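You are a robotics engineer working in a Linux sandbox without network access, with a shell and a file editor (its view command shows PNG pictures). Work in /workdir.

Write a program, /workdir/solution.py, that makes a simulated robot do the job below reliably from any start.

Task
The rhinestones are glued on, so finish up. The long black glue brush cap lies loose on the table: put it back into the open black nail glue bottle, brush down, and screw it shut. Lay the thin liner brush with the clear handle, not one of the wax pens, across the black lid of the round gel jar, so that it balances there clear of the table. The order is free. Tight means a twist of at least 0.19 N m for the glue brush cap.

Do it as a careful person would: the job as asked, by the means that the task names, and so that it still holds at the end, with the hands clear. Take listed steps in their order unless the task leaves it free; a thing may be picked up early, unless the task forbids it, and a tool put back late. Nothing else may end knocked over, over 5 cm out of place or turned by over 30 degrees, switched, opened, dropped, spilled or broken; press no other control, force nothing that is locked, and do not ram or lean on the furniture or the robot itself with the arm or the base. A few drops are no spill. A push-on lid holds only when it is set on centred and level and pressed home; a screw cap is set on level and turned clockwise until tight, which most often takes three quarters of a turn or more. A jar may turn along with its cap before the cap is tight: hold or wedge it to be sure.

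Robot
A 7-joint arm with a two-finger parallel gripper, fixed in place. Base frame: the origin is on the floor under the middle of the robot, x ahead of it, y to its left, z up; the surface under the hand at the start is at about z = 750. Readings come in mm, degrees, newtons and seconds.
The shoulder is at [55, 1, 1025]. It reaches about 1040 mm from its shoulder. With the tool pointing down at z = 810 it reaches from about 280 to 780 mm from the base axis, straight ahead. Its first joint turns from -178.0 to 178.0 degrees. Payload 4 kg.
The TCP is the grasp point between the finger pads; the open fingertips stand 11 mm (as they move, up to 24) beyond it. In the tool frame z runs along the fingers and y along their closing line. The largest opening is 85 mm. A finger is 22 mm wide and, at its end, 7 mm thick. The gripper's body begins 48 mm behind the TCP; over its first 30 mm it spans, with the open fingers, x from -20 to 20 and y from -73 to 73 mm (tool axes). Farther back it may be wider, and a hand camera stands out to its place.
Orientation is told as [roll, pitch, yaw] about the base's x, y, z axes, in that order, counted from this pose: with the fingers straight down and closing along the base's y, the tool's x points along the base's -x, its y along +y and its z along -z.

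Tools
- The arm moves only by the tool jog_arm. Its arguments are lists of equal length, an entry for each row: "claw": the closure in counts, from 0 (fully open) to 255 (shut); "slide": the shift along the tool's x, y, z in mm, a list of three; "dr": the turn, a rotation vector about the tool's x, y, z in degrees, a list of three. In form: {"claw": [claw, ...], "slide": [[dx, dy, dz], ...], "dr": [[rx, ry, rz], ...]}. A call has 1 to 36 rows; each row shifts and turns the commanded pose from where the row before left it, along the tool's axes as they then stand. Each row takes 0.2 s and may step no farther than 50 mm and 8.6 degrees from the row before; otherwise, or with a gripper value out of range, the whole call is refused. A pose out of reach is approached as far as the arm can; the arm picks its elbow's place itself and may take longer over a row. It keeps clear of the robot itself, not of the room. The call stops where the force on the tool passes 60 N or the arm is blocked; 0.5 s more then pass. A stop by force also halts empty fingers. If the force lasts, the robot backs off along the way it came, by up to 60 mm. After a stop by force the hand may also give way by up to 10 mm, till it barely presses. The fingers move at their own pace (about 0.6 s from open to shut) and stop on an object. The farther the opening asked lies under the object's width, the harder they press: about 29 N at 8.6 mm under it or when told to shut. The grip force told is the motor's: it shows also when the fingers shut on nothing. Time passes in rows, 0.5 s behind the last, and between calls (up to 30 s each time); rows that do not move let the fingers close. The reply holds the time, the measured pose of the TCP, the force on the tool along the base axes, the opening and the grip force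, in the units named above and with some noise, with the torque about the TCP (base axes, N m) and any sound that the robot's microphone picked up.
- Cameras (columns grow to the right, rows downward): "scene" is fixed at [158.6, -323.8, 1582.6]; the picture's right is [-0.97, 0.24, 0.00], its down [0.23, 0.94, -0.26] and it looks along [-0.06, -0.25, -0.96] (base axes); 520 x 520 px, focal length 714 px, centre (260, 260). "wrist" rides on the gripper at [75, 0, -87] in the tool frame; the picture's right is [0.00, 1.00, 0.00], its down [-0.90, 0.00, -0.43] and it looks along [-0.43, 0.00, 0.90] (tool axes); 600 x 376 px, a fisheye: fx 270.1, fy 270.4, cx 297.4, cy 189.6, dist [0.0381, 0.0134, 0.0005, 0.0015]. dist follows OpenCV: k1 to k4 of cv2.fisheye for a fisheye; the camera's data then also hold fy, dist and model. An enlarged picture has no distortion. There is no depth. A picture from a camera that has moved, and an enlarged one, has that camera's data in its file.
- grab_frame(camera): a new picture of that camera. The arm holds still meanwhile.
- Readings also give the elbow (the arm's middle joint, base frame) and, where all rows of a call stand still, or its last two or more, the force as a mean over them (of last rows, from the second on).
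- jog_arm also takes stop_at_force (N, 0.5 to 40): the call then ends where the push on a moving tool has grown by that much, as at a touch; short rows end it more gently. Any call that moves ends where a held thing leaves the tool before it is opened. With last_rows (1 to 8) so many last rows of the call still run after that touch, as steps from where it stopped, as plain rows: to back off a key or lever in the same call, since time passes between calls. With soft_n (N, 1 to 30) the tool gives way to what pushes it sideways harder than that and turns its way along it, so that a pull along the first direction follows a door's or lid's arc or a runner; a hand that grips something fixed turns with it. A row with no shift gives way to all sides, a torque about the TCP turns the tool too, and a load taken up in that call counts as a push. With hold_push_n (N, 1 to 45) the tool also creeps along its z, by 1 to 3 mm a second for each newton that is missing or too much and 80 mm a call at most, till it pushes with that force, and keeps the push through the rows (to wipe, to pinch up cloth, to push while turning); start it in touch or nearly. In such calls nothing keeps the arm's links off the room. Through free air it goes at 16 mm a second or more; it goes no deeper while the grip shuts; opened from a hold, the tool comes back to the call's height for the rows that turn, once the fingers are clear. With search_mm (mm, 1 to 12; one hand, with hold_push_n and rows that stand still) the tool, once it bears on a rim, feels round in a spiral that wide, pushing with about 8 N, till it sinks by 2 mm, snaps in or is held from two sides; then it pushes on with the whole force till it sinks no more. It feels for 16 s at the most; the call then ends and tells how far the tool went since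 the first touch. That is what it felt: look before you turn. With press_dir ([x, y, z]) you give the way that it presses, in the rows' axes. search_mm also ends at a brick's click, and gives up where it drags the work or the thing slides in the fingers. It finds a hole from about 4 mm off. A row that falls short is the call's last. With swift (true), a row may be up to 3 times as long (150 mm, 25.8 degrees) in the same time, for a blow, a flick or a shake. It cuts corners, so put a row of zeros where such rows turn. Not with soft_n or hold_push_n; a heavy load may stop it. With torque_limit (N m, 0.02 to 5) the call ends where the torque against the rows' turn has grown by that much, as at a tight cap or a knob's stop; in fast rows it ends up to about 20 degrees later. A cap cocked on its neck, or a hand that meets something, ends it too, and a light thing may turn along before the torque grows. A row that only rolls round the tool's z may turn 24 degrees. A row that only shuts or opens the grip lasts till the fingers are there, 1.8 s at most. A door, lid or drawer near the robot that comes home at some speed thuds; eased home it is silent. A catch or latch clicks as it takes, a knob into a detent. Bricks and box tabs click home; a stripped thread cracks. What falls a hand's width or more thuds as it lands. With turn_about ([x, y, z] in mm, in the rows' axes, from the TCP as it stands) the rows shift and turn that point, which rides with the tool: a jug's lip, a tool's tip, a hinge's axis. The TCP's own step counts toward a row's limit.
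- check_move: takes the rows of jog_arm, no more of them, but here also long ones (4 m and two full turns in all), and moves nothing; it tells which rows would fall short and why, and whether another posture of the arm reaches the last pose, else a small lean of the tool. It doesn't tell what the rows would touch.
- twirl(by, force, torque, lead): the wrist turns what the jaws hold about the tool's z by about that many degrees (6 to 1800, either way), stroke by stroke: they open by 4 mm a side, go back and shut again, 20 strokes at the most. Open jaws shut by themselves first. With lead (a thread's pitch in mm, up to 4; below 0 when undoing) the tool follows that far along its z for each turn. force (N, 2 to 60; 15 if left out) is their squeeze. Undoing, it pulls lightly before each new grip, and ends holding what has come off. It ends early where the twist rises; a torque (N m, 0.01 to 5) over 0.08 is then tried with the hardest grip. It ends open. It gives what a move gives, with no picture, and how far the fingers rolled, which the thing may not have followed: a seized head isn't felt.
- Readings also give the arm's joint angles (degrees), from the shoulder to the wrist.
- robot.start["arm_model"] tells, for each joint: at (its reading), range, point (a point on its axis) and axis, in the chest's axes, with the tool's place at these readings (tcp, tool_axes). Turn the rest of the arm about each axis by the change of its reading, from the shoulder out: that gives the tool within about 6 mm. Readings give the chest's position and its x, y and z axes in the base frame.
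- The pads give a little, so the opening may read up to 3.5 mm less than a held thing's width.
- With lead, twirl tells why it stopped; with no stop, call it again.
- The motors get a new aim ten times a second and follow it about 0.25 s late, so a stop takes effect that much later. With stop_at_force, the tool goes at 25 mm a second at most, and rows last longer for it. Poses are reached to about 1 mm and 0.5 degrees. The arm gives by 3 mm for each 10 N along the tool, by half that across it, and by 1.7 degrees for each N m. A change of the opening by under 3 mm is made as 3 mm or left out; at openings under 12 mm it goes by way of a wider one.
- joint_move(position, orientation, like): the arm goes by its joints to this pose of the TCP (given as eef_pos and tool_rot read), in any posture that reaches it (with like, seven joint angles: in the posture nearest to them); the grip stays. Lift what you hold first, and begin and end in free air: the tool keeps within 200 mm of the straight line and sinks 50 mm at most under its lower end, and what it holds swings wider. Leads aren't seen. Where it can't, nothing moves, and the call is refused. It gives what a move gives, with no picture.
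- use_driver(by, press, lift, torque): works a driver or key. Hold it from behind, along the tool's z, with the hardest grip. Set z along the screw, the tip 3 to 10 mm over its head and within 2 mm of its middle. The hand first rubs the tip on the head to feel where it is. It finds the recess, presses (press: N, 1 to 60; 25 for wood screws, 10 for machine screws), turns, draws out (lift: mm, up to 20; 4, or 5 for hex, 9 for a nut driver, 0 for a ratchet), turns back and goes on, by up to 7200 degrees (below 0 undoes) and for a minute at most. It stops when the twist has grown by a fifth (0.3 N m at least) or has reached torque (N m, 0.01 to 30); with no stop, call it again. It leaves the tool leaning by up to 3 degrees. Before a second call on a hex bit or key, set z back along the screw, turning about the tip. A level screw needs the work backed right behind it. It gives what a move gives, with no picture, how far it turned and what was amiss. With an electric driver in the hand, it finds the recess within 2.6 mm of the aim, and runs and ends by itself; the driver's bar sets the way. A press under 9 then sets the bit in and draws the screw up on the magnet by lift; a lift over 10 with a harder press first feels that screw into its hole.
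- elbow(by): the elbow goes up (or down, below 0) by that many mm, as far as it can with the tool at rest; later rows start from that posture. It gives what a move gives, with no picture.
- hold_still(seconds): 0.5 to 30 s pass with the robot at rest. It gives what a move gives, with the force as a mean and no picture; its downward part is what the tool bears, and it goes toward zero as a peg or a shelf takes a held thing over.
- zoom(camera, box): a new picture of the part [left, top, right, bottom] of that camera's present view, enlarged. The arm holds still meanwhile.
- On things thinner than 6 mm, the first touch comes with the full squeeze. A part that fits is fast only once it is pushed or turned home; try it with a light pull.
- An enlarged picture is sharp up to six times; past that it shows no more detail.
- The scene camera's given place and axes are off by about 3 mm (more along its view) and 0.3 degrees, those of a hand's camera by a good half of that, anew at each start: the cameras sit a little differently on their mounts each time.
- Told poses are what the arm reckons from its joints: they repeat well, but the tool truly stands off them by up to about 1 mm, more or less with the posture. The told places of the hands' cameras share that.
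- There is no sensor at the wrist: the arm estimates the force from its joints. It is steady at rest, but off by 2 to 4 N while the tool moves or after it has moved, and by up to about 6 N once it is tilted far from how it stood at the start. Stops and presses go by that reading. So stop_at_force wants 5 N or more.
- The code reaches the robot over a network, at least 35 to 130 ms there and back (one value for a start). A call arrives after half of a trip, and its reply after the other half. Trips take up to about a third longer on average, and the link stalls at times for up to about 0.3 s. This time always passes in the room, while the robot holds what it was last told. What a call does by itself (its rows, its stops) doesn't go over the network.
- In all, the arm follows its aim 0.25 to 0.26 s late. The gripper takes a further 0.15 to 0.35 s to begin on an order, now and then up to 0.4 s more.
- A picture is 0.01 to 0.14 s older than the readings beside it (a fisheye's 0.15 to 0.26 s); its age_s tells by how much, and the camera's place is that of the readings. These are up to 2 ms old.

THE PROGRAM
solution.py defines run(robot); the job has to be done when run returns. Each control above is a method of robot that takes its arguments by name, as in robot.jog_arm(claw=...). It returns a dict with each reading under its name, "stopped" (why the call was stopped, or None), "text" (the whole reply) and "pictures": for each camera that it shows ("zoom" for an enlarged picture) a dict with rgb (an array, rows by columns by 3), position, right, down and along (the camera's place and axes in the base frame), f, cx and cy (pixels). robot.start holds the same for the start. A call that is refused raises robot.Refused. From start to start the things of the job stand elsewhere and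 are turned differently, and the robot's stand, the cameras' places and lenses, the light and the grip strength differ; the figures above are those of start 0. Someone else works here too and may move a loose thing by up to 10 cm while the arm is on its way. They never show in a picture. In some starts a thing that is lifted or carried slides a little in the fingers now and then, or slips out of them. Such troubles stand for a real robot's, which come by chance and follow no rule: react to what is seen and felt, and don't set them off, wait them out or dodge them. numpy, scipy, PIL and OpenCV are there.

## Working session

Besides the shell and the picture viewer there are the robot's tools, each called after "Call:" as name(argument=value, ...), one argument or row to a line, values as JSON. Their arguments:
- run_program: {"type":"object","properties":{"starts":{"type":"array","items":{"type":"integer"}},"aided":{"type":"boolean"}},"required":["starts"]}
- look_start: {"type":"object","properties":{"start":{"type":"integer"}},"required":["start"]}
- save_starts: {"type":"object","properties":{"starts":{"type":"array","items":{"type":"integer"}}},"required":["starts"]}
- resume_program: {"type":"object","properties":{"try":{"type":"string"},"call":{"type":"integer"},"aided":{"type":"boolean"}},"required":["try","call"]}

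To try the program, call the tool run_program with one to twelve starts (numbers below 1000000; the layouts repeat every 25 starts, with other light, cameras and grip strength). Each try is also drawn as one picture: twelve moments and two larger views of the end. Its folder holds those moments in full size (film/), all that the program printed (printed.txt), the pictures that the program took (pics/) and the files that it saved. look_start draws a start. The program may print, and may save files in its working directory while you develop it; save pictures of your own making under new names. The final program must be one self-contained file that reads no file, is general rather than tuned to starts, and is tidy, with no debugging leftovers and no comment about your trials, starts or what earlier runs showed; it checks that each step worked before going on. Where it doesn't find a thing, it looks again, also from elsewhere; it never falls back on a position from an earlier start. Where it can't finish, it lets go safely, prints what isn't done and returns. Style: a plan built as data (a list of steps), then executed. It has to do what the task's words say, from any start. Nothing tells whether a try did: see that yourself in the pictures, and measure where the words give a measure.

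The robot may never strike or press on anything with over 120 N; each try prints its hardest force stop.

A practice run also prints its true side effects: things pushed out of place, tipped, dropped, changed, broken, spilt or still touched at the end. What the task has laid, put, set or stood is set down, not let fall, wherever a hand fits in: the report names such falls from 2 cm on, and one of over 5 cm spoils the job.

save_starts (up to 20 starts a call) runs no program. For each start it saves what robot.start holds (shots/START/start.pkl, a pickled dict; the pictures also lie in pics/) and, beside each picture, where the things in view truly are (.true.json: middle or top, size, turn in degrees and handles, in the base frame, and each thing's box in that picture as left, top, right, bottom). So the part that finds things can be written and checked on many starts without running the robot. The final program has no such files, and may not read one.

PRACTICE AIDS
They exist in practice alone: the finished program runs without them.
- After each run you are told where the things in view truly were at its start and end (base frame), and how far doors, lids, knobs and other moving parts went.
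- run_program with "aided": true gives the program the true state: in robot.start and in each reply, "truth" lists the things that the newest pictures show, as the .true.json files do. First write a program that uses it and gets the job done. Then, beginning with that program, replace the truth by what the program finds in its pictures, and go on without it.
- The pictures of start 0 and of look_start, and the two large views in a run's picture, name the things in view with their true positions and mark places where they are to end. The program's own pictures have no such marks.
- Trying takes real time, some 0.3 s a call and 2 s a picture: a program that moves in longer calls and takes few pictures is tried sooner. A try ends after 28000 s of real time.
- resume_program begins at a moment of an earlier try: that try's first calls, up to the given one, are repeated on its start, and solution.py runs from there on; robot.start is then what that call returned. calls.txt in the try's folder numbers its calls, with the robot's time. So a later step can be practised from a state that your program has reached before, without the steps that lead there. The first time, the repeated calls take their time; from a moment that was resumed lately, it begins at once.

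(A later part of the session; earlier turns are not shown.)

```bash
cd /workdir/dev && cat src/c_fit.py src/d_room.py src/e_arm.py
```

```text
def outline(cam, base, axis, profile, behind=None):
    """Pixels along a shape's outline, their outward normals and their points in space."""
    mask = silhouette(cam, cam["rgb"].shape, base, axis, profile)
    contours = cv2.findContours(mask, cv2.RETR_EXTERNAL, cv2.CHAIN_APPROX_NONE)[0]
    pixels = np.vstack([np.zeros((0, 2), int)] + [c[::3, 0] for c in contours])
    pixels = pixels[inside(cam, pixels - 4) & inside(cam, pixels + 4)]
    if behind:
        cover = cv2.dilate(silhouette(cam, mask.shape, base, axis, behind), disc(4))
        pixels = pixels[cover[pixels[:, 1], pixels[:, 0]] == 0]
    slopes = np.gradient(cv2.GaussianBlur(mask.astype(np.float32), (0, 0), 2.5))
    normals = -np.stack([s[pixels[:, 1], pixels[:, 0]] for s in slopes[::-1]], -1)
    normals /= np.linalg.norm(normals, axis=1, keepdims=True) + 1e-9
    heights = np.linspace(profile[0][0], profile[-1][0], 40)
    centres = base + heights[:, None] * axis - cam["position"]
    ray = rays(cam, pixels)
    depth = (centres @ axis) / (ray @ axis)[:, None]
    miss = (np.linalg.norm(depth[..., None] * ray[:, None] - centres, axis=-1)
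            - np.interp(heights, *zip(*profile)))
    depth = depth[np.arange(len(ray)), miss.argmin(1)]
    return pixels.astype(float), normals, cam["position"] + depth[:, None] * ray


def fit_outline(cams, parts, base, axis, shifts, tilts=(), reach=(3, 2, 1, 0.6, 0.4, 0.4)):
    """Move a shape until its outline lies on the edges in the pictures.

    parts lists (profile, +1 if darker than its surroundings else -1, profile that may hide it).
    The shape may shift along shifts and tilt about tilts. Also returns the share of the
    outline that found an edge.
    """
    lights = [cv2.GaussianBlur(np.sqrt(cam["rgb"].mean(-1, dtype=np.float32)), (0, 0), 1.2)
              for cam in cams]
    share = 0.0
    for width in reach:
        rows, gaps, weights = [], [], []
        for cam, light in zip(cams, lights):
            scale = cam["f"] / np.linalg.norm(base - cam["position"])
            steps = np.arange(-np.ceil(width * scale) - 1, np.ceil(width * scale) + 1.1, 0.25)
            for profile, sign, behind in parts:
                pixels, normals, points = outline(cam, base, axis, profile, behind)
                if not len(pixels):
                    continue
                lines = sample(light, pixels[:, None] + steps[:, None] * normals[:, None])
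                rise = sign * (lines[:, 8:] - lines[:, :-8]) / 2
                gaps.append(steps[4:-4][rise.argmax(1)] / scale)
                weights.append(np.clip(rise.max(1) / 0.3 - 0.3, 0, 1))
                moves = list(shifts) + [np.cross(t, points - base) / 50 for t in tilts]
                rows.append(np.stack([((project(cam, points + m) - pixels) * normals).sum(1)
                                      for m in moves], -1) / scale)
        if not rows:
            break
        rows, gaps, weights = np.vstack(rows), np.concatenate(gaps), np.concatenate(weights)
        move = np.zeros(rows.shape[1])
        for tolerance in width * np.geomspace(1, 0.25, 8):
            w = weights / (1 + ((gaps - rows @ move) / tolerance) ** 2) ** 2
            move = np.linalg.solve(rows.T * w @ rows + 0.02 * np.eye(len(move)), rows.T * w @ gaps)
        share = np.mean((np.abs(gaps - rows @ move) < 0.25) & (weights > 0.3))
        base = base + move[:len(shifts)] @ np.array(shifts)
        for amount, tilt in zip(move[len(shifts):], tilts):
            axis = turn(tilt * np.degrees(amount / 50)) @ axis
    return base, axis, share


# ---------------------------------------------------------------- room to move

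def hand_boxes(opening):
    """Fingers, links, body, camera and wrist in the tool's axes: x range, half width, z range."""
    pad = opening / 2
    return np.array([(-11, 11, pad + 14, -15, 24), (-14, 14, pad + 24, -22, -15),
                     (-14, 14, pad + 34, -34, -22), (-14, 14, 58, -50, -34), (-14, 14, 67, -78, -50),
                     (-20, 20, 30, -85, -38), (-38, 38, 43, -135, -85), (-55, 0, 20, -124, -83),
                     (0, 98, 16, -118, -83), (-47, 78, 47, -175, -135), (-47, 47, 47, -360, -175)])


def bare_wood(cam):
    """The mask of the bench's bare top: the yellowest wide surface, without its darker mirror images."""
    light, _, yellow = channels(cv2.GaussianBlur(cam["rgb"], (0, 0), 0.7))
    wood = yellow > np.percentile(yellow[light > np.log(70)], 85) - 0.22
    wood &= light > np.median(light[wood]) - 0.9
    wood &= light > cv2.morphologyEx(light, cv2.MORPH_CLOSE, disc(10)) - 0.45
    return cv2.erode(wood.astype(np.float32), np.ones((2, 2)))


class Room:
    """What stands on the bench: all space through which no picture shows bare wood."""

    CELL = 3.0
    ARM_REST = 51       # the height taken for very wide things, whose outline does not tell it

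    def __init__(self, cams, centre, half=480):
        steps = np.arange(-half, half, self.CELL)
        cells = np.stack(np.meshgrid(steps, steps, [0], indexing="ij"), -1)[:, :, 0]
        cells += at_height(centre, TABLE)
        woods = [bare_wood(cam) for cam in cams]
        heights = np.arange(3, 84, 6)
        block = np.ones((*cells.shape[:2], len(heights)), bool)
        for layer, height in enumerate(heights):
            for cam, wood in zip(cams, woods):
                pixels = project(cam, cells + height * UP)
                block[inside(cam, pixels) & (sample(wood, pixels) > 0.5), layer:] = False
        bare = ndimage.binary_opening(~block[..., 0], iterations=4)
        self.edge = cv2.convexHull(cells[bare][:, :2].astype(np.float32))
        bench = np.zeros(bare.shape, np.uint8)
        cv2.fillConvexPoly(bench, cv2.convexHull(np.int32(np.argwhere(bare)[:, ::-1])), 1)
        block &= ndimage.binary_erosion(bench, iterations=2)[..., None]
        block = ndimage.binary_opening(block, np.ones((2, 2, 1)))
        labels = ndimage.label(ndimage.binary_opening(block[..., 0], disc(10)))[0]
        wide = (labels > 0) & (np.bincount(labels.ravel())[labels] * self.CELL ** 2 > 35000)
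        block[..., heights > self.ARM_REST] &= ~ndimage.binary_dilation(wide, disc(6))[..., None]
        i, j, k = np.nonzero(block & ~ndimage.binary_erosion(block))
        self.points = cells[i, j] + heights[k, None] * UP

    def remove(self, base, axis, profile, margin=7):
        """Forget what stands within a thing's footprint."""
        along = np.clip((self.points - base) @ axis, profile[0][0], profile[-1][0])
        off = self.points - base - along[:, None] * axis
        radius = np.interp(along, *zip(*profile)) if axis[2] == 0 else profile[1][1]
        self.points = self.points[np.hypot(off[:, 0], off[:, 1]) > radius + margin]

    def add(self, base, axis, profile):
        """Put in the surface of a thing whose place is known."""
        along = np.arange(profile[0][0], profile[-1][0] + 1, 2.5)
        rings = [base + s * axis + np.interp(s, *zip(*profile)) * circle(axis, 24) for s in along]
        self.points = np.vstack([self.points, *rings])

    def clearance(self, p, R, opening):
        """The distance from the hand in this pose to the nearest thing on the bench."""
        local = (self.points - p) @ R
        x, y, z = local[(np.abs(local - [25, 0, -168]) < [100, 95, 220]).all(1)].T[..., None]
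        left, right, side, back, front = hand_boxes(opening).T
        gaps = np.maximum([np.maximum(left - x, x - right), np.abs(y) - side,
                           np.maximum(back - z, z - front)], 0)
        return np.linalg.norm(gaps, axis=0).min(initial=25)

    def distance(self, spots, above=TABLE):
        """The level distance from some spots to the nearest thing that reaches above a height."""
        tall = self.points[(self.points[:, 2] > above)
                           & (np.abs(self.points - spots.mean(0))[:, :2].max(1) < 160)]
        return np.linalg.norm(tall[:, None, :2] - spots[:, :2], axis=-1).min(initial=80)

    def inland(self, point):
        """How far a point is from the bench's edge; below zero beyond it."""
        return cv2.pointPolygonTest(self.edge, (float(point[0]), float(point[1])), True)


# ---------------------------------------------------------------- the arm

class Joints:
    """The arm's geometry, and its postures with the elbow up."""

    def __init__(self, start):
        model, chest = start["arm_model"], np.array(start["chest axes"])
        self.at, self.limits = np.array(model["at"]), np.array(model["range"])
        self.pivots = np.array(model["point"]) @ chest + start["chest position"]
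        self.axes = np.array([unit(axis) for axis in np.array(model["axis"]) @ chest])
        self.tcp = np.array(model["tcp"]) @ chest + start["chest position"]
        self.tool = (np.array(model["tool_axes"]) @ chest).T
        tcp, self.straight, pivots, axes = self.chain(np.zeros(7))
        self.shoulder = at_height(pivots[0], pivots[1][2])
        self.upper, self.fore, self.hand = np.diff([*pivots[1::2, 2], tcp[2]])
        self.signs = np.sign(axes.sum(1))

    def chain(self, q):
        """The tool's pose, and each joint's pivot and axis, at these angles."""
        R, shift, pivots, axes = np.eye(3), np.zeros(3), [], []
        for pivot, axis, Q in zip(self.pivots, self.axes, turn(self.axes * (q - self.at)[:, None])):
            pivots.append(R @ pivot + shift)
            axes.append(R @ axis)
            shift, R = shift + R @ (pivot - Q @ pivot), R @ Q
        return R @ self.tcp + shift, R @ self.tool, np.array(pivots), np.array(axes)

    def posture(self, p, R):
        """The joint angles for a pose, or None if it is out of reach."""
        wrist = p - self.hand * R[:, 2] - self.shoulder
        span = np.linalg.norm(wrist)
        if not self.upper - self.fore + 1 < span < self.upper + self.fore - 9:
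            return None
        elbow = np.arccos((span ** 2 - self.upper ** 2 - self.fore ** 2) / (2 * self.upper * self.fore))
        lift = np.arccos(wrist[2] / span) - np.arcsin(self.fore * np.sin(elbow) / span)
        forearm = turn(bearing(wrist) * UP) @ turn([0, np.degrees(lift + elbow), 0])
        N = forearm.T @ R @ self.straight.T
        first, bend, last = np.degrees([np.arctan2(N[1, 2], N[0, 2]), np.arccos(np.clip(N[2, 2], -1, 1)),
                                        np.arctan2(N[2, 1], -N[2, 0])])
        options = [wrap(self.signs * [bearing(wrist), np.degrees(lift), 0, np.degrees(elbow), *angles])
                   for angles in ((first, bend, last), (first + 180, -bend, last + 180))]
        q = min(options, key=lambda q: abs(q[4]) + 0.3 * abs(q[6]))
        return q if self.leeway(q) > 4 and abs(q[6]) < 152 else None

    def nudge(self, q, aim):
        """These angles with shoulder and elbow turned so that the TCP comes closer to a point."""
        tcp, _, pivots, axes = self.chain(q)
        rates = np.radians(np.cross(axes, tcp - pivots)) * np.array([1, 1, 0, 1, 0, 0, 0])[:, None]
        q = q + np.linalg.solve(rates @ rates.T + np.eye(7), rates @ (aim - tcp))
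        return np.clip(q, self.limits[:, 0] + [5, 5, 0, 16, 0, 0, 0], self.limits[:, 1] - 4)

    def leeway(self, q):
        """How far the nearest joint is from its limit."""
        return np.minimum(q - self.limits[:, 0], self.limits[:, 1] - q).min()

    def outward(self, point):
        return bearing(point - self.shoulder)

    def lean(self, point, angle):
        """The rotation that tips hanging fingers away from the robot, which extends the reach."""
        return turn(angle * np.cross(level(self.outward(point)), UP))


class Arm:
    """The robot's controls in terms of poses (p, R) in the base frame."""

    STILL = (np.zeros(3), np.zeros(3))
    DOWNWARD = np.diag([-1.0, 1.0, -1.0])
    GIVE = 0.68         # mm that the aim has to lie deeper for each newton of push

    def __init__(self, robot):
        self.robot, self.joints = robot, Joints(robot.start)
        self.note(robot.start)
        self.opening = self.gap
        self.load = []      # the ends of the thing in the hand, in the tool's axes
        self.lens = robot.start["pictures"]["wrist"]
        self.eye = (self.lens["position"] - self.p) @ self.R
        self.view = {key: self.lens[key] @ self.R for key in ("right", "down", "along")}

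    def note(self, reply):
        self.p, self.q = np.array(reply["eef_pos"], float), np.array(reply["joint angles"], float)
        self.R = Rotation.from_euler("xyz", reply["tool_rot"], degrees=True).as_matrix() @ self.DOWNWARD
        self.gap, self.push = reply["finger_gap"], reply["contact_force"][2]

    def heed(self, reply):
        """Take in the reply to a move; tells whether the move was cut short."""
        self.note(reply)
        if self.load and self.gap < LINER_RADIUS:
            self.load = []
            raise Setback("it slipped out of the fingers")
        return bool(reply["stopped"])

    def jog(self, rows, **limits):
        """Run rows of (shift, turn) in the tool's axes; tells whether they were cut short."""
        claw = int(np.clip(round(255 - 3 * self.opening), 0, 255))
        for first in range(0, len(rows), 36):
            shifts, turns = np.array(rows[first:first + 36]).transpose(1, 0, 2).tolist()
            if self.heed(self.robot.jog_arm(claw=[claw] * len(shifts), slide=shifts, dr=turns, **limits)):
                return True
        return False

    def follow(self, poses, **limits):
        before = [(self.p, self.R)] + poses
        rows = [((p - p0) @ R0, turn_between(R0, R)) for (p0, R0), (p, R) in zip(before, poses)]
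        return self.jog(rows + [self.STILL], **limits)

    def line(self, p, R=None, step=25, **limits):
        """Move straight; tells whether something stopped the move."""
        spin = turn_between(self.R, self.R if R is None else R)
        count = int(max(np.linalg.norm(p - self.p) / step, np.linalg.norm(spin) / 6)) + 1
        return self.follow([(self.p + (p - self.p) * t, self.R @ turn(spin * t))
                            for t in np.arange(1, count + 1) / count], **limits)

    def go(self, p, R=None, **limits):
        """Move straight through free air, to the nearest place on the arm's 1 mm raster."""
        stopped = self.line(p, R, **limits)
        if not stopped and np.abs(p - self.p)[:2].max() > 0.6:
            stopped = self.line(self.p + np.round(p - self.p), **limits)
        if stopped:
            raise Setback("the hand met something")
        if np.linalg.norm(p - self.p) > 4:
            raise Setback("the arm did not get there")

    def lowest(self, p, R):
        """The height of the lowest point of the hand and its load."""
        corners = [(x, y, z) for left, right, side, back, front in hand_boxes(self.opening)
                   for x in (left, right) for y in (-side, side) for z in (back, front)]
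        return p[2] + (np.array(corners + self.load) @ R[2]).min()

    def path(self, p, R):
        """Poses and angles along a straight way on which the joints turn evenly and nothing sinks."""
        goal = self.joints.posture(p, R)
        if goal is None:
            raise Setback("out of reach")
        floor = min(self.lowest(self.p, self.R), self.lowest(p, R))
        count = int(np.max(np.abs(goal - self.q) / [35, 22, 22, 22, 22, 22, 200])) + 1
        marks = []
        for t in np.arange(1, count) / count:
            q, aim = self.q + t * (goal - self.q), self.p + t * (p - self.p)
            for _ in range(12):
                at, axes = self.joints.chain(q)[:2]
                q = self.joints.nudge(q, at_height(aim, max(aim[2], at[2] + floor + 5 - self.lowest(at, axes))))
            marks.append((*self.joints.chain(q)[:2], q))
        return marks + [(p, R, goal)]

    def travel(self, p, R):
        """Move between two poses that are clear above the bench's things."""
        for at, axes, q in self.path(p, R):
            angles = Rotation.from_matrix(axes @ self.DOWNWARD).as_euler("xyz", degrees=True)
            if self.heed(self.robot.joint_move(position=at.tolist(), orientation=angles.tolist(),
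                                               like=q.tolist())):
                raise Setback("the hand met something")
        self.jog([self.STILL])

    def above(self, p, R, z):
        """The pose at height z over another, leaning outward as little as the reach demands."""
        for angle in range(0, 45, 3):
            pose = at_height(p, z), self.joints.lean(p, angle) @ R
            if self.joints.posture(*pose) is not None:
                return pose
        return None

    def roll(self, angle, step=10, **limits):
        """Turn about the fingers' axis, clockwise as seen from the wrist."""
        count = int(np.ceil(abs(angle) / step))
        return self.jog([(np.zeros(3), UP * angle / count)] * count + [self.STILL], **limits)

    def grip(self, opening):
        if opening:
            self.load = []
        self.opening = opening
        self.jog([self.STILL])

    def touch(self, z):
        """Sink to a height at the most; tells whether the hand or its load touched down."""
        return self.line(at_height(self.p, z), step=2, stop_at_force=6)

    def held(self, share):
        """The point at this share of the way between the ends of the thing in the hand."""
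        return self.p + self.R @ (self.load[0] + share * (self.load[1] - self.load[0]))

    def press(self, axis, R, push):
        """Bring the push's reading to this value in steps, keeping the hand on a vertical axis."""
        for _ in range(14):
            change = np.clip(push - self.push, -20, 8)
            if self.line(at_height(axis, self.p[2] - self.GIVE * change), R, step=4):
                raise Setback("the push grew too hard")
            if abs(push - self.push) < 1.5:
                return

    def picture(self, point=None, size=None):
        """A wrist picture: the whole view, or enlarged to what lies within size of a point."""
        position = self.p + self.R @ self.eye
        if point is None:
            reply = self.robot.grab_frame(camera="wrist")
            return dict(reply["pictures"]["wrist"], position=position, tool=self.R)
        cam = dict(self.lens, position=position, **{k: self.R @ v for k, v in self.view.items()})
        limits = np.array(cam["rgb"].shape[1::-1])
        half = int(min(cam["f"] * size / np.linalg.norm(point - position), limits[1] / 2))
        u, v = np.clip(project(cam, point), half, limits - half).astype(int).tolist()
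        reply = self.robot.zoom(camera="wrist", box=[u - half, v - half, u + half, v + half])
        return dict(reply["pictures"]["zoom"], position=position)

    def look(self, point, angle, size, place):
        """A close picture with the camera toward a bearing and the point at a place in the tool's axes."""
        for lean in range(0, 45, 3):
            R = self.joints.lean(point, lean) @ upright(angle)
            p = at_height(point - R @ place, point[2] + place[2])
            if self.joints.posture(p, R) is not None:
                self.travel(p, R)
                return self.picture(point, size)
        raise Setback("out of reach")
```

```bash
cd /workdir/dev && cat src/f_find.py src/g_handle.py
```

```text
# ---------------------------------------------------------------- finding the things

HOVER = TABLE + 148     # the hand travels at this height or above

# For a close look: how much to show around the thing, and its place in the tool's axes.
CLOSE_LOOKS = {"bottle": (50, (0, 0, 125)), "capped bottle": (70, (0, 0, 110)),
               "cap": (85, (30, 0, 145)), "liner": (110, (30, 0, 160)), "jar": (55, (50, 0, 120))}


class Job:
    """The arm, and what is known about the bench."""

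    def __init__(self, robot):
        self.robot, self.arm = robot, Arm(robot)
        self.joints = self.arm.joints
        self.surveys = 0
        self.centre = self.room = None
        self.views = []
        self.seen = {}
        self.rest = None    # the pose in which the thing in the hand was taken

    def scene(self):
        return self.robot.grab_frame(camera="scene")["pictures"]["scene"]


def work_centre(job):
    """A point amid the things: in front of the jar, else where the scene camera looks."""
    cam, shoulder = job.scene(), job.joints.shoulder
    aim = cam["position"] + cam["along"] * (LID - cam["position"][2]) / cam["along"][2]
    jar = sightings(cam, "jar", aim, 400, 1.5)[0]
    toward = jar.at if jar.score > 0.4 else aim
    return shoulder + np.clip(apart(toward, shoulder) - 60, 500, 620) * level(job.joints.outward(toward))


def survey(job):
    """Take wide pictures from three places, other ones each time, and map what stands where."""
    if job.centre is None:
        job.centre = work_centre(job)
    radius, outward = apart(job.centre, job.joints.shoulder), job.joints.outward(job.centre)
    job.arm.grip(85)
    job.views = []
    for swing, back in ((-22, 20), (22, 20), (0, 50)):
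        angle = outward + swing + (4, 8, -4)[job.surveys % 3]
        spot = job.joints.shoulder + (radius - back) * level(angle)
        job.arm.travel(at_height(spot, TABLE + 290), upright(angle))
        job.views.insert(0, job.arm.picture())
    job.room = Room(job.views, job.centre)
    job.surveys += 1


def candidates(job, name):
    """Likely places of a thing, from one overview after another."""
    tried = []
    for cam in job.views + [None]:
        cam = cam or job.scene()
        found = sightings(cam, name, at_height(job.centre, KINDS[name].height), 330, 1.5, count=5)
        found = [sightings(cam, name, s.at, 6, 1.0, [bearing(s.heading)])[0] for s in found]
        for rough in sorted(found, key=lambda s: -s.score)[:2]:
            if (rough.score > 0.35 and job.room.inland(rough.at) > -15
                    and all(apart(rough.at, other) > 20 for other in tried)):
                tried.append(rough.at)
                yield rough


def camera_side(job, thing):
    """The bearing along a lying thing that the wrist takes most easily."""
    outward = level(job.joints.outward(thing.at))
    return bearing(thing.heading if thing.heading @ outward > 0 else -thing.heading)


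def inspect(job, name, rough):
    """Look at a likely place from close by."""
    size, place = CLOSE_LOOKS[name]
    lying = KINDS[name].heading_step < 360
    angle = camera_side(job, rough) if lying else job.joints.outward(rough.at)
    return recognise(job.arm.look(rough.at, angle, size, place), name, rough.at, 25)


def find(job, name):
    for rough in candidates(job, name):
        seen = inspect(job, name, rough)
        if seen:
            job.seen[name] = seen
            return
    raise Setback(f"no {name} in sight")


def gauge_bottle(job):
    """Two looks from opposite sides fix the bottle's place and the camera's place on the hand."""
    arm, bottle = job.arm, job.seen["bottle"]
    rows, spots = [], []
    for side in (90, -90):
        cam = arm.look(bottle.at, job.joints.outward(bottle.at) + side, *CLOSE_LOOKS["bottle"])
        seen = recognise(cam, "bottle", bottle.at, 12)
        if not seen:
            raise Setback("the bottle is no longer there")
        base = fit_outline([cam], [(BOTTLE, 1, None)], at_height(seen.at, TABLE), UP, np.eye(3))[0]
        rows.append(np.hstack([np.eye(3)[:, :2], -arm.R]))
        spots.append(base - TABLE * UP)
    x, y, *error = np.linalg.lstsq(np.vstack(rows), np.concatenate(spots), rcond=None)[0]
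    if np.linalg.norm(error) > 7:
        raise Setback("the two looks at the bottle disagree")
    arm.eye = arm.eye + error
    if np.linalg.norm(error) > 1.5:
        job.views = [dict(cam, position=cam["position"] + cam["tool"] @ error) for cam in job.views]
        job.room = Room(job.views, job.centre)
    job.seen["bottle"] = bottle._replace(at=np.array([x, y, bottle.at[2]]))
    job.room.remove(np.array([x, y, TABLE]), UP, BOTTLE)
    job.room.add(np.array([x, y, TABLE]), UP, BOTTLE)
    DBG(job, 'bottle', x, y, error)  #D


# ---------------------------------------------------------------- picking up and laying down

def cheapest(options):
    """The best of some (cost, choice) pairs; the choice is None if all cost infinitely much."""
    cost, choice = min(options, key=lambda option: option[0], default=(np.inf, None))
    return cost, choice if cost < np.inf else None


def choose(options, complaint):
    choice = cheapest(options)[1]
    if choice is None:
        raise Setback(complaint)
    return choice


def cost_of_descent(job, p, R, opening):
    """How cramped the way down to a pose is; infinite if the arm cannot take it."""
    poses = [(p + height * UP, R) for height in (0, 15, 30)]
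    if any(job.joints.posture(*pose) is None for pose in poses) or not job.arm.above(p, R, HOVER):
        return np.inf
    gap = min(job.room.clearance(*pose, opening) for pose in poses + [(p + 55 * UP, R)])
    return max(0, 14 - gap) if gap > 3.5 else np.inf


def fingertip_drop(R, opening):
    """How far the lowest corner of the fingertips is below the TCP."""
    return np.abs(R[2]) @ [11, opening / 2 + 5, 24.1]


def low_grip(point, R, opening):
    """The TCP's place for closing on a point with the fingertips just clear of the table."""
    return point + R[:, 2] * (TABLE + 1 + fingertip_drop(R, opening) - point[2]) / R[2, 2]


def grips_from_above(job, thing, places, opening):
    """Costs of taking a lying thing at these places along it, of which the first is preferred."""
    for along in places:
        for side in (thing.heading, -thing.heading):
            for lean in (0, 6, 12, 20):
                R = tool_frame(job.joints.lean(thing.at, lean) @ -UP, side)
                p = low_grip(thing.at + along * thing.heading, R, opening)
                cost = cost_of_descent(job, p, R, opening) + abs(along - places[0]) / 4 + lean / 3
                yield cost - side @ level(job.joints.outward(p)), (along, R)


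def come_down(job, p, R):
    """Travel to above a pose and sink until it is 30 mm below."""
    job.arm.travel(*job.arm.above(p, R, HOVER))
    job.arm.go(p + 30 * UP, R, stop_at_force=12)


def rise(job):
    """Lift the hand straight up, and lean it on the way where the reach demands that."""
    arm, p, R = job.arm, job.arm.p, job.arm.R
    if p[2] < HOVER - 3:
        arm.line(at_height(p, min(HOVER, p[2] + 30)), step=8)
        arm.line(*(arm.above(p, R, HOVER) or (at_height(p, HOVER), R)), step=15)


def pick_up(job, name, along, R, opening, width, ends):
    """Take a lying thing at a point along it, after a last look from just above, and lift it."""
    arm, thing = job.arm, job.seen[name]
    arm.grip(opening)
    come_down(job, low_grip(thing.at + along * thing.heading, R, opening), R)
    seen = recognise(arm.picture(thing.at, CLOSE_LOOKS[name][0]), name, thing.at, 10, ease=0.1)
    if not seen or apart(seen.at, thing.at) > 5 or seen.heading @ thing.heading < 0.99:
        raise Setback(f"the {name} is no longer where it was")
    R = turn(UP * wrap(bearing(seen.heading) - bearing(thing.heading))) @ R
    p = low_grip(seen.at + along * seen.heading, R, opening)
    arm.go(p + 7 * UP, R, stop_at_force=8)
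    if not arm.touch(p[2] - 7) or arm.p[2] > p[2] + 2.5:
        raise Setback("the fingers did not come down on the table")
    DBG(job, 'touch', arm.p[2] - fingertip_drop(arm.R, opening), seen.at - thing.at)  #D
    arm.line(arm.p + 1.2 * UP)
    arm.grip(0)
    DBG(job, 'grip', arm.gap)  #D
    if abs(arm.gap - width) > 0.15 * width:
        raise Setback(f"the fingers did not close on the {name}")
    arm.load = [(seen.at + end * seen.heading - arm.p) @ arm.R * [1, 0, 1] for end in ends]
    job.rest = arm.p, arm.R
    rise(job)


def set_down(job, p):
    """Sink to about this place until the load rests, and open the fingers gently."""
    arm = job.arm
    arm.go(p + 6 * UP, stop_at_force=8)
    if not arm.touch(p[2] - 6):
        raise Setback("nothing is there to set it on")
    DBG(job, 'set down', arm.p - p)  #D
    arm.line(arm.p + 0.6 * UP)
    width = arm.gap
    arm.grip(width + 5)
    arm.grip(width + 13)
    rise(job)
```

```bash
cd /workdir/dev && cat src/h_cap.py src/i_liner.py src/j_plan.py debug.py build.sh
```

```text
# ---------------------------------------------------------------- setting the cap on

CAP_OPENING = 30
CAP_WIDTH = 2 * CAP_RADIUS
CAP_ENDS = (-30, CAP_LENGTH - 30)       # top and brush tip, from the point that is sighted
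SKIRT = HANDLE[-1][0] / CAP_LENGTH      # where the handle ends, as a share of the cap's length


def insertions(job, top, axis):
    """Costs of the orientations for setting the cap on, held with this top and axis in the tool's axes."""
    bottle = job.seen["bottle"].at
    tilt = np.arctan2(axis[2], -axis[0])
    for swing in range(-100, 101, 10):
        R = tool_frame(np.cos(tilt) * level(job.joints.outward(bottle) + swing) - np.sin(tilt) * UP, UP)
        p = at_height(bottle, LOOSE) - R @ top
        postures = [job.joints.posture(p + height * UP, R) for height in (-5, 45, 95)]
        if all(q is not None for q in postures):
            gap = job.room.clearance(p - 5 * UP, R, 40)
            leeway = min(min(job.joints.leeway(q), abs(q[5])) for q in postures)
            if gap > 4:
                yield max(0, 20 - gap) + max(0, 15 - leeway) + abs(swing) / 20, R


def cap_grips(job):
    """Costs of the ways to take the cap crosswise so that it can be set on the bottle."""
    cap = job.seen["cap"]
    for tilt in (15, 20, 10, 5):
        R = tool_frame(np.tan(np.radians(tilt)) * cap.heading - UP, -cap.heading)
        for along in (-12, -17, -6, 0, 5):
            p = low_grip(cap.at + along * cap.heading, R, CAP_OPENING)
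            cost = cost_of_descent(job, p, R, CAP_OPENING)
            if cost < np.inf:
                top = cap.at + CAP_ENDS[0] * cap.heading
                cost += cheapest(insertions(job, (top - p) @ R, cap.heading @ R))[0]
                yield cost + abs(tilt - 15) / 2 + abs(along + 12) / 4, (along, R)


def within_upright_reach(job, spot):
    """Whether the hand can stand straight over a spot, with some reach to spare."""
    outward = job.joints.outward(spot)
    return job.joints.posture(at_height(spot + 6 * level(outward), HOVER), upright(outward)) is not None


def bottle_shifts(job):
    """Costs of the short, straight ways to a place where the hand can work on bottle and cap."""
    bottle, cap = job.seen["bottle"].at, job.seen["cap"]
    cap_line = cap.at + np.linspace(*CAP_ENDS, 20)[:, None] * cap.heading
    for distance in (20, 30, 40, 60, 80, 110):
        for angle in range(0, 360, 20):
            way = bottle + np.linspace(0, distance, 12)[:, None] * level(angle)
            from_cap = np.linalg.norm((way[:, None] - cap_line)[..., :2], axis=-1)
            if (within_upright_reach(job, way[-1]) and job.room.inland(way[-1]) > 50
                    and job.room.distance(way[1:]) > 17 and from_cap[1:].min() > 24
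                    and from_cap[-1, :10].min() > 60):
                for side in range(-90, 90, 30):
                    R = upright(job.joints.outward(bottle) + side)
                    stops = [at_height(point, MOUTH - 5) for point in way[::-5] + [0, 0, 0]]
                    stops[-1] = at_height(bottle, MOUTH - 5)
                    cost = max(cost_of_descent(job, p, R, 38) for p in stops)
                    yield cost + distance / 5, (stops[-1], stops[0], R)


def shift_bottle(job):
    arm, bottle = job.arm, job.seen["bottle"]
    job.room.remove(at_height(bottle.at, TABLE), UP, BOTTLE)
    start, goal, R = choose(bottle_shifts(job), "no room to move the bottle")
    DBG(job, 'shift', start, goal)  #D
    arm.grip(38)
    come_down(job, start, R)
    if not recognise(arm.picture(bottle.at, 45), "bottle", bottle.at, 3, ease=0.15):
        raise Setback("the bottle is no longer there")
    arm.go(start, R, step=8, stop_at_force=8)
    arm.grip(0)
    DBG(job, 'bottle grip', arm.gap)  #D
    if not 18 < arm.gap < 29:
        raise Setback("the fingers did not close on the bottle")
    arm.load = [(at_height(start, z) - arm.p) @ arm.R for z in (MOUTH, TABLE)]
    job.rest = arm.p, arm.R
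    arm.line(start + 6 * UP, step=3)
    arm.go(goal + 6 * UP, step=6, stop_at_force=8)
    set_down(job, goal)
    job.seen["bottle"] = bottle._replace(at=at_height(goal, bottle.at[2]))
    arm.grip(85)
    gauge_bottle(job)


def cap_places(job, R):
    """Costs of free places for the cap in the hand, taken in orientation R, brush toward the robot."""
    top, tip = (R @ end for end in job.arm.load)
    for x in range(-180, 181, 30):
        for y in range(-180, 181, 30):
            spot = at_height(job.centre + [x, y, 0], TABLE + CAP_RADIUS)
            heading = -level(job.joints.outward(spot))
            line = spot + np.linspace(*CAP_ENDS, 10)[:, None] * heading
            free = job.room.distance(line)
            if free > 25 and job.room.inland(line[-1]) > 25 and apart(spot, job.joints.shoulder) < 620:
                swing = turn(UP * (bearing(heading) - bearing(tip - top)))
                p = at_height(line[0] - swing @ top, job.rest[0][2])
                cost = cost_of_descent(job, p, swing @ R, CAP_OPENING)
                yield (cost + max(0, 65 - free) / 3 + apart(p, job.arm.p) / 50,
                       (p, swing @ R, Sighting(spot, heading, 1)))


def relay_cap(job):
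    along, R = choose(grips_from_above(job, job.seen["cap"], (-2, -10, 6, -18, 14), CAP_OPENING),
                      "no room to take the cap")
    pick_up(job, "cap", along, R, CAP_OPENING, CAP_WIDTH, CAP_ENDS)
    p, R, cap = choose(cap_places(job, job.rest[1]), "no room to lay the cap down")
    DBG(job, 'relay', cap)  #D
    come_down(job, p, R)
    set_down(job, p)
    job.arm.grip(85)
    job.seen["cap"] = inspect(job, "cap", cap)
    if not job.seen["cap"]:
        raise Setback("the cap rolled away")


def make_room(job):
    """Move the bottle a little, or turn the cap round, if the hand could not work as they are."""
    bottle, cap = job.seen["bottle"], job.seen["cap"]
    job.room.remove(cap.at + CAP_ENDS[0] * cap.heading, cap.heading, HANDLE + BRUSH)
    job.room.add(at_height(bottle.at, TABLE), UP, BOTTLE)
    if not within_upright_reach(job, bottle.at):
        shift_bottle(job)
    elif not cheapest(cap_grips(job))[1] and apart(bottle.at, cap.at) < 60:
        shift_bottle(job)
    if not cheapest(cap_grips(job))[1]:
        relay_cap(job)


def take_cap(job):
    along, R = choose(cap_grips(job), "no room to take the cap")
    DBG(job, 'cap grip', along + 30, np.degrees(np.arccos(-R[2, 2])), cheapest(cap_grips(job))[0])  #D
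    pick_up(job, "cap", along, R, CAP_OPENING, CAP_WIDTH, CAP_ENDS)


def gauge_held_cap(job):
    """Measure anew how the cap sits in the fingers; returns the picture."""
    arm = job.arm
    cam = arm.picture(arm.held(0.4), 50)
    top, axis, across = arm.held(0), unit(arm.held(1) - arm.held(0)), arm.R[:, 1]
    parts = [(HANDLE, 1, None), (BRUSH, -1, HANDLE), (STICKER, -1, None)]
    top, axis, share = fit_outline([cam], parts, top, axis, np.eye(3), (across, np.cross(axis, across)))
    load = [(end - arm.p) @ arm.R for end in (top, top + CAP_LENGTH * axis)]
    DBG(job, 'held', share, load[0] - arm.load[0], load[1] - arm.load[1], arm.gap)  #D
    SAVE(cam, [(top, axis, p[0]) for p in parts])  #D
    if share < 0.5:
        raise Setback("the cap sits askew in the fingers")
    arm.load = load
    return cam


def mouth_in(job, cam, least):
    """The middle of the bottle's mouth, from a picture past the cap in the hand."""
    base = at_height(job.seen["bottle"].at, TABLE)
    base, _, share = fit_outline([cam], [(BOTTLE, 1, None)], base, UP, np.eye(3)[:2])
    DBG(job, 'bottle in view', share, (base - job.seen["bottle"].at)[:2])  #D
    SAVE(cam, [(base, UP, BOTTLE)])  #D
    return at_height(base, MOUTH) if share > least else None


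def cap_over(job, R, point):
    """The pose near R that holds the cap upright with the brush's tip at a point."""
    top, tip = job.arm.load
    R = turn(np.degrees(np.cross(R @ unit(tip - top), -UP))) @ R
    return point - R @ tip, R


def aim_cap(job):
    """Bring the brush's tip just above the bottle's mouth."""
    arm, mouth = job.arm, at_height(job.seen["bottle"].at, MOUTH)
    top, tip = arm.load
    R = choose(insertions(job, top, unit(tip - top)), "no room to set the cap on")
    arm.travel(*cap_over(job, R, mouth + 40 * UP))
    DBG(job, 'hover', np.round(arm.q))  #D
    gauge_held_cap(job)
    arm.go(*cap_over(job, R, mouth + 6 * UP), stop_at_force=8)
    mouth = mouth_in(job, gauge_held_cap(job), 0.17)
    if mouth is None:
        raise Setback("the bottle is no longer there")
    arm.line(arm.p + np.round(at_height(mouth - arm.held(0.75), -2)))


def set_cap_on(job):
    """Lower the cap; where it stands on the bottle's rim, see how far off it is and try again."""
    arm = job.arm
    raster = [np.array([x, y, 0]) for x in range(-4, 5) for y in range(-4, 5)]
    place, tried, aims = np.zeros(3), [], []
    for _ in range(14):
        if not arm.touch(arm.p[2] - (arm.held(0)[2] - LOOSE) - 7):
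            raise Setback("the cap did not meet the bottle")
        DBG(job, 'peck', place[:2], arm.held(0)[2] - LOOSE, (arm.held(SKIRT) - job.seen["bottle"].at)[:2])  #D
        if arm.held(0)[2] < LOOSE + 0.8:
            mouth_in(job, arm.picture(at_height(arm.held(0), MOUTH), 45), 0.17)  #D
            break
        cam = arm.picture(at_height(arm.held(0), MOUTH), 45)
        mouth = mouth_in(job, cam, 0.17)
        if mouth is None:
            raise Setback("the bottle is no longer there")
        sight = arm.held(1 if arm.held(SKIRT)[2] > MOUTH + 20 else SKIRT) - cam["position"]
        miss = cam["position"] + sight * (MOUTH - cam["position"][2]) / sight[2] - mouth
        DBG(job, 'miss', miss[:2])  #D
        tried.append(place)
        aims.append(place - miss)
        better = min(raster, key=lambda spot: apart(spot, np.mean(aims[-3:], 0))
                     + 0.9 * sum(apart(spot, other) < 0.5 for other in tried))
        arm.line(arm.p + 4 * UP, step=2)
        arm.line(arm.p + better - place)
        place = better
    else:
        raise Setback("the cap does not go onto the neck")
    job.seen["sticker"] = Sighting(arm.held(0), UP, 1)
    arm.grip(24)
    arm.grip(40)
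    arm.go(arm.p + 75 * UP, step=10)


# ---------------------------------------------------------------- screwing it shut

STROKE = 240
THREAD_PUSH = 10        # N while the cap runs down its thread
HOLDING_PUSH = 46       # N with which the table keeps the bottle from turning
TIGHT = 0.26            # N m: the 0.19 that are asked, and room for the error of the reading


def sticker_ray(job):
    """The line of sight to the sticker on the cap's top, as a point and a direction."""
    near = job.seen["sticker"].at
    cam = job.arm.picture(near, 25)
    seen = recognise(cam, "sticker", near, 14)
    if not seen:
        raise Setback("the cap is not on the bottle")
    return seen.at, unit(seen.at - cam["position"])


def gauge_top(job, swing):
    """Fix the cap's top from two sides, turning the open hand by swing in between."""
    sights = [sticker_ray(job)]
    job.arm.roll(swing)
    sights.append(sticker_ray(job))
    across = [np.eye(3) - np.outer(ray, ray) for _, ray in sights]
    top = np.linalg.solve(sum(across), sum(A @ point for A, (point, _) in zip(across, sights)))
    DBG(job, 'top', top, np.linalg.norm(across[0] @ (top - sights[0][0])))  #D
    if np.linalg.norm(across[0] @ (top - sights[0][0])) > 1.5 or not HOME - 3 < top[2] < LOOSE + 7:
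        raise Setback("the cap's top is not where it should be")
    job.seen["sticker"] = Sighting(top, UP, 1)
    return top


def screw_down(job):
    """Turn the cap clockwise, stroke by stroke under a light push, until it sinks no more."""
    arm, top = job.arm, job.seen["sticker"].at
    outward = job.joints.outward(top)
    arm.travel(at_height(top, HOVER), upright(outward))
    arm.grip(36)
    top = gauge_top(job, -STROKE / 2)
    for _ in range(7):
        R = upright(outward + STROKE / 2)
        arm.go(at_height(top, arm.p[2]), R)
        arm.go(top - 8 * UP, step=10, stop_at_force=10)
        arm.grip(0)
        if abs(arm.gap - CAP_WIDTH) > 3:
            raise Setback("the fingers did not close on the cap")
        idle = arm.push
        arm.press(top, R, idle + THREAD_PUSH)
        arm.roll(STROKE)
        arm.press(arm.p, arm.R, idle)
        arm.grip(32)
        before, top = top, gauge_top(job, -STROKE)
        if top[2] < HOME + 1.5 and before[2] - top[2] < 1.2:
            return
    raise Setback("the cap does not go down its thread")


def tighten(job):
    """Press on the cap with the shut fingertips, so that the table holds the bottle, and turn."""
    arm, top = job.arm, job.seen["sticker"].at
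    R = upright(job.joints.outward(top) + 60)
    arm.go(arm.p + (top[2] + 36 - arm.p[2]) * UP)
    arm.grip(0)
    arm.go(top + 28 * UP, R)
    idle = arm.push
    arm.press(top, R, idle + HOLDING_PUSH)
    DBG(job, 'pressed', idle, arm.push, arm.p - top)  #D
    arm.roll(55, 2.5)
    arm.press(top, upright(bearing(arm.R[:, 0])), idle + HOLDING_PUSH)
    yaw = bearing(arm.R[:, 0])  #D
    tight = arm.roll(45, 2.5, torque_limit=TIGHT)
    DBG(job, 'tight', tight, wrap(yaw - bearing(arm.R[:, 0])), arm.push, arm.p - top)  #D
    arm.press(arm.p, arm.R, idle)
    arm.go(at_height(top, HOVER), step=10)
    arm.grip(36)
    if gauge_top(job, 120)[2] > HOME + 1.5 or not tight:
        raise Setback("the cap is not tight")


# ---------------------------------------------------------------- the liner brush

LINER_OPENING = 24
LINER_ENDS = (-77, 77)
BALANCE = 0.47          # where the liner balances, as a share of its length from the blunt end


def take_liner(job):
    liner, jar, top = job.seen["liner"], job.seen["jar"], job.seen.get("sticker")
    job.room.remove(liner.at, liner.heading, LINER)
    for thing, profile in ((jar, JAR), (top, CAPPED)):
        if thing:
            job.room.remove(at_height(thing.at, TABLE), UP, profile)
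            job.room.add(at_height(thing.at, TABLE), UP, profile)
    grips = list(grips_from_above(job, liner, (-5, 7, -17, 19, -29, -41), LINER_OPENING))
    along, R = choose(grips, "no room to take the liner")
    DBG(job, 'liner grip', along, np.degrees(np.arccos(-R[2, 2])), cheapest(grips)[0])  #D
    pick_up(job, "liner", along, R, LINER_OPENING, 2 * LINER_RADIUS, LINER_ENDS)


def layings(job):
    """Costs of the poses that lay the liner across the lid, as level as it lay on the table."""
    jar, (end, tip) = job.seen["jar"].at, job.arm.load
    for swing in range(-180, 180, 15):
        R = turn(swing * UP) @ job.rest[1]
        p = jar + LINER_RADIUS * UP - R @ (end + BALANCE * (tip - end))
        free = job.room.distance(p + np.linspace(R @ end, R @ tip, 30), LID - 10)
        if free > 8:
            yield cost_of_descent(job, p, R, LINER_OPENING) + max(0, 35 - free) / 2 + abs(swing) / 90, (p, R)


def lay_liner(job):
    arm, jar = job.arm, job.seen["jar"]
    job.room.remove(at_height(jar.at, TABLE), UP, JAR)
    p, R = choose(layings(job), "no room over the jar")
    DBG(job, 'laying', cheapest(layings(job))[0])  #D
    come_down(job, p, R)
    seen = recognise(arm.picture(jar.at, 90), "jar", jar.at, 8, ease=0.1)
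    if not seen:
        raise Setback("the jar is no longer there")
    job.seen["jar"] = seen
    job.seen["liner"] = Sighting(seen.at + LINER_RADIUS * UP, unit(arm.held(1) - arm.held(0)), 1)
    set_down(job, p + seen.at - jar.at)


def check_liner(job):
    liner = job.seen["liner"]
    job.arm.grip(85)
    cam = job.arm.look(liner.at, camera_side(job, liner), 110, (30, 0, 140))
    DBG(job, 'check', sharpen(cam, 'liner', liner.at, 20), liner)  #D
    SAVE(cam, [])  #D


# ---------------------------------------------------------------- the plan

CAP_GOAL = "the cap screwed tight on the glue bottle"
LINER_GOAL = "the liner brush laid across the jar's lid"
ATTEMPTS = 6

# After a setback the work goes on from the step named in retry.
Step = namedtuple("Step", "goal name action retry")
PLAN = [
    Step(CAP_GOAL, "survey", survey, "survey"),
    Step(CAP_GOAL, "find the bottle", partial(find, name="bottle"), "survey"),
    Step(CAP_GOAL, "gauge the bottle", gauge_bottle, "survey"),
    Step(CAP_GOAL, "find the cap", partial(find, name="cap"), "survey"),
    Step(CAP_GOAL, "make room", make_room, "survey"),
    Step(CAP_GOAL, "take the cap", take_cap, "survey"),
    Step(CAP_GOAL, "aim the cap", aim_cap, "survey"),
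    Step(CAP_GOAL, "set the cap on", set_cap_on, "survey"),
    Step(CAP_GOAL, "screw the cap down", screw_down, "screw the cap down"),
    Step(CAP_GOAL, "tighten the cap", tighten, "screw the cap down"),
    Step(LINER_GOAL, "survey again", survey, "survey again"),
    Step(LINER_GOAL, "find the jar", partial(find, name="jar"), "survey again"),
    Step(LINER_GOAL, "find the liner", partial(find, name="liner"), "survey again"),
    Step(LINER_GOAL, "take the liner", take_liner, "survey again"),
    Step(LINER_GOAL, "lay the liner", lay_liner, "survey again"),
    Step(LINER_GOAL, "check the liner", check_liner, "survey again"),
]


def put_back(job):
    """Lay what is in the hand where it was taken."""
    job.arm.jog([job.arm.STILL])
    if job.arm.load:
        if apart(job.arm.p, job.rest[0]) > 5 or job.arm.p[2] > job.rest[0][2] + 30:
            job.arm.line(job.arm.p + max(0, HOVER - 24 - job.arm.lowest(job.arm.p, job.arm.R)) * UP, step=8)
            come_down(job, *job.rest)
        set_down(job, job.rest[0])


def withdraw(job):
    """Take the push off, open the fingers a little and lift the hand clear."""
    arm = job.arm
    if arm.push > 7:
        arm.press(arm.p, arm.R, 2)
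    if not arm.load:
        arm.grip(max(arm.opening, arm.gap + 13 if arm.gap > 4 and not arm.opening else 0))
    rise(job)


def recover(job):
    for action in (put_back, withdraw):
        try:
            action(job)
        except (Setback, job.robot.Refused) as trouble:
            print(f"while letting go: {trouble}")


def run(robot):
    job = Job(robot)
    names = [step.name for step in PLAN]
    setbacks, undone, index = Counter(), [], 0
    while index < len(PLAN):
        step = PLAN[index]
        index += 1
        if step.goal in undone:
            continue
        try:
            DBG(job, '--', step.name)  #D
            step.action(job)
        except (Setback, robot.Refused) as trouble:
            print(f"{step.name}: {trouble}")
            recover(job)
            setbacks[step.goal] += 1
            if setbacks[step.goal] < ATTEMPTS:
                index = names.index(step.retry)
            else:
                undone.append(step.goal)
    print("Not done: " + "; ".join(undone) if undone else "Done.")


# ---- development wrapper
import time as _time
_n = [0]
_truth = {}
def _f(x):
    if isinstance(x, Sighting): return f"<{_f(x.at)} {bearing(x.heading):.1f} s{x.score:.2f}>"
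    if isinstance(x, (float, np.floating)): return f"{x:.2f}"
    if isinstance(x, (np.ndarray, list, tuple)): return "[" + " ".join(_f(v) for v in x) + "]"
    return str(x)
def DBG(job, *items, quiet=False):
    t = ""
    if _truth.pop('new', None):
        c, b, l = (_truth.get(k) for k in ('glue brush cap', 'nail glue bottle', 'liner brush'))
        if c: t += f" C{c['centre']}t{c['tilt']}"
        if b: t += f" B{b['centre'][:2]}y{b['yaw']}t{b['tilt']}"
        if b and c and c['tilt'] < 20: t += f" rel{(c['yaw'] - b['yaw']) % 360}"
        if l and not c: t += f" L{l['centre']}y{l['yaw']}t{l['tilt']}"
    print(f"{Spy.calls:3d}", *[_f(x) for x in items], t.replace('.0', ''), flush=True)
def SAVE(cam, items):
    im = cv2.convertScaleAbs(cam['rgb'][..., ::-1].copy(), alpha=1.4)
    for base, axis, prof in items:
        for u, v in outline(cam, base, axis, prof)[0].astype(int): im[v, u] = (0, 255, 0)
    _n[0] += 1; cv2.imwrite(f"dbg_{Spy.calls:03d}_{_n[0]}.png", im)
class Spy:
    calls = 0
    def __init__(s, robot): s._r = robot; s.start = robot.start; s.Refused = robot.Refused
    def __getattr__(s, name):
        def call(**k):
            o = getattr(s._r, name)(**k); Spy.calls += 1
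            if o.get('truth') and o.get('pictures'):
                _truth.clear(); _truth.update({t['name']: t for t in o['truth']}); _truth['new'] = True
            odd = [l for l in o['text'].split('\n') if 'sound' in l.lower() or 'heard' in l.lower()]
            if odd or (o['stopped'] and 'stop_at_force' not in k): print(f'{Spy.calls:3d}    !', odd, o['stopped'])
            return o
        return call
_note = Arm.note
def _noted(self, reply): self.reply = reply; _note(self, reply)
Arm.note = _noted
_recognise = recognise
def recognise(cam, name, near, span, ease=0):
    seen = _recognise(cam, name, near, span, ease)
    if name != 'sticker' or not seen: DBG(None, '  recognise', name, seen or ('NO', sharpen(cam, name, near, span)))
    return seen
_run = run
def run(robot):
    t = _time.process_time()
    try: _run(Spy(robot))
    finally: print('cpu', round(_time.process_time() - t), 'calls', Spy.calls)
#!/bin/bash
cd /workdir/dev
if [ "$1" = final ]; then cat src/*.py | grep -v '#D$' > ../solution.py; else cat src/*.py debug.py "$@" > ../solution.py; fi
python3 -m py_compile ../solution.py && wc -l ../solution.py
```

```bash
cd /workdir && cat runs/027_start8/printed.txt | cut -c1-220; ls runs | tail -20
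```

```text
  0 -- survey 
 13 -- find the bottle  C[280, -567, 759]t90 B[345, -650]y-93t0
 17   recognise bottle <[345.30 -648.09 780.00] 0.0 s0.87>  C[280, -567, 759]t90 B[345, -650]y-93t0
 17 -- gauge the bottle 
 20   recognise bottle <[342.30 -648.49 780.00] 0.0 s0.90>  C[280, -567, 759]t90 B[345, -650]y-93t0
 23   recognise bottle <[344.30 -651.49 780.00] 0.0 s0.88>  C[280, -567, 759]t90 B[345, -650]y-93t0
 23 bottle 344.26 -649.90 [1.77 1.89 -0.22] 
 23 -- find the cap 
 27   recognise cap <[278.80 -584.59 759.00] 89.0 s0.75>  C[280, -567, 759]t90 B[345, -650]y-93t0
 27 -- make room 
 27 shift [344.26 -649.90 802.00] [347.73 -630.21 802.00] 
 33   recognise bottle <[343.46 -650.30 780.00] 0.0 s0.87>  C[280, -567, 759]t90 B[345, -650]y-93t0
 35 bottle grip 22.20 
 39 set down [0.37 0.31 -0.10] 
 48   recognise bottle <[348.33 -629.21 780.00] 0.0 s0.91>  C[280, -567, 759]t90 B[349, -629]y-93t0
 51   recognise bottle <[345.73 -630.21 780.00] 0.0 s0.89>  C[280, -567, 759]t90 B[349, -629]y-93t0
 51 bottle 347.94 -629.44 [-0.14 -0.10 -0.15] 
 51 -- take the cap 
 51 cap grip 13 15.00 9.51 
 56   recognise cap <[280.40 -585.59 759.00] 90.0 s0.67>  C[280, -567, 759]t90 B[349, -629]y-93t0
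 58 touch 749.27 [1.60 -1.00 0.00] 
 60 grip 17.90 
 62 -- aim the cap 
 71 hover [-65.00 45.00 1.00 120.00 0.00 -61.00 -1.00] 
 72 held 0.62 [-2.12 -0.21 2.23] [-2.70 -0.56 -0.03] 17.90  C[348, -629, 894]t0 B[349, -629]y-93t0 rel119
 74 held 0.66 [-0.02 -0.01 -0.14] [-0.01 0.09 -0.13] 17.90  C[348, -629, 862]t2 B[349, -629]y-93t0 rel119
 74 bottle in view 0.57 [0.17 0.46] 
 75 -- set the cap on 
 76 peck [0.00 0.00] 1.81 [0.53 -0.81] 
 77 bottle in view 0.52 [0.59 0.15]  C[349, -629, 814]t2 B[349, -630]y-93t1 rel119
 77 miss [-0.77 0.52] 
 80 peck [1 -1] 2.21 [1.66 -1.49] 
 81 bottle in view 0.57 [0.54 0.27]  C[349, -630, 815]t2 B[349, -630]y-93t0 rel119
 81 miss [0.51 -0.50] 
 84 peck [1 0] -1.59 [1.33 -0.61] 
 85 bottle in view 0.51 [1.44 -1.10]  C[349, -629, 811]t2 B[349, -630]y-93t2 rel119
 89 -- screw the cap down 
102 top [349.02 -630.56 858.29] 0.13  C[350, -631, 810]t0 B[350, -631]y-93t0 rel119
115 top [348.97 -631.89 855.72] 0.12  C[349, -632, 808]t0 B[349, -632]y-100t0 rel245
127 top [349.23 -633.05 853.55] 0.01  C[350, -633, 806]t0 B[350, -633]y-108t0 rel13
140 top [347.69 -633.72 851.05] 0.13  C[348, -634, 803]t0 B[348, -634]y-120t0 rel145
153 top [347.89 -635.46 851.22] 0.05  C[349, -635, 803]t0 B[349, -635]y2t0 rel143
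153 -- tighten the cap 
166    ! [] stopped in row 2: the arm was blocked; the commanded pose is now the measured one
tighten the cap: the push grew too hard
170 -- screw the cap down 
176 top [349.77 -635.68 851.17] 0.19  C[350, -636, 803]t0 B[350, -636]y2t0 rel144
189 top [349.59 -636.88 850.82] 0.28  C[350, -637, 803]t0 B[350, -637]y123t0 rel143
189 -- tighten the cap 
200    ! [] stopped in row 3: the arm was blocked; the commanded pose is now the measured one
tighten the cap: the push grew too hard
204 -- screw the cap down 
210 top [350.12 -637.00 851.66] 0.05  C[350, -637, 803]t0 B[350, -637]y123t0 rel142
224 top [349.11 -640.63 850.92] 0.11  C[350, -640, 803]t0 B[350, -640]y-117t0 rel143
224 -- tighten the cap 
237    ! [] stopped in row 2: the arm was blocked; the commanded pose is now the measured one
tighten the cap: the push grew too hard
241 -- screw the cap down 
screw the cap down: out of reach
243 -- screw the cap down 
screw the cap down: out of reach
245 -- screw the cap down 
screw the cap down: out of reach
247 -- survey again 
259 -- find the jar  C[350, -641, 803]t0 B[350, -641]y-117t0 rel143
262   recognise jar <[115.00 -645.49 795.00] 0.0 s0.83>  C[350, -641, 803]t0 B[350, -641]y-117t0 rel143
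262 -- find the liner 
265   recognise liner <[129.60 -572.49 754.50] -67.0 s0.90>  C[350, -641, 803]t0 B[350, -641]y-117t0 rel143
265 -- take the liner 
265 liner grip -5 0.00 -0.96 
270   recognise liner <[130.00 -572.89 754.50] -67.0 s0.91>  C[350, -641, 803]t0 B[350, -641]y-117t0 rel143
273 touch 749.85 [0.40 -0.40 0.00] 
275 grip 9.40 
277 -- lay the liner 
277 laying 0.67 
283   recognise jar <[114.60 -645.09 795.00] 0.0 s0.58>  C[350, -641, 803]t0 B[350, -641]y-117t0 rel143
285 set down [-0.05 -0.08 0.10] 
290 -- check the liner 
294 check <[119.80 -645.69 799.50] -7.0 s0.47> <[114.60 -645.09 799.50] -6.7 s1.00>  C[350, -641, 803]t0 B[350, -641]y-117t0 rel143
Not done: the cap screwed tight on the glue bottle
cpu 18 calls 294
021_start42
021_start43
021_start44
021_start45
021_start46
021_start48
021_start49
021_start52
021_start55
021_start57
021_start58
021_start64
022_start0
023_start0
024_start0
025_start3
026_start0
027_start0
027_start3
027_start8
```

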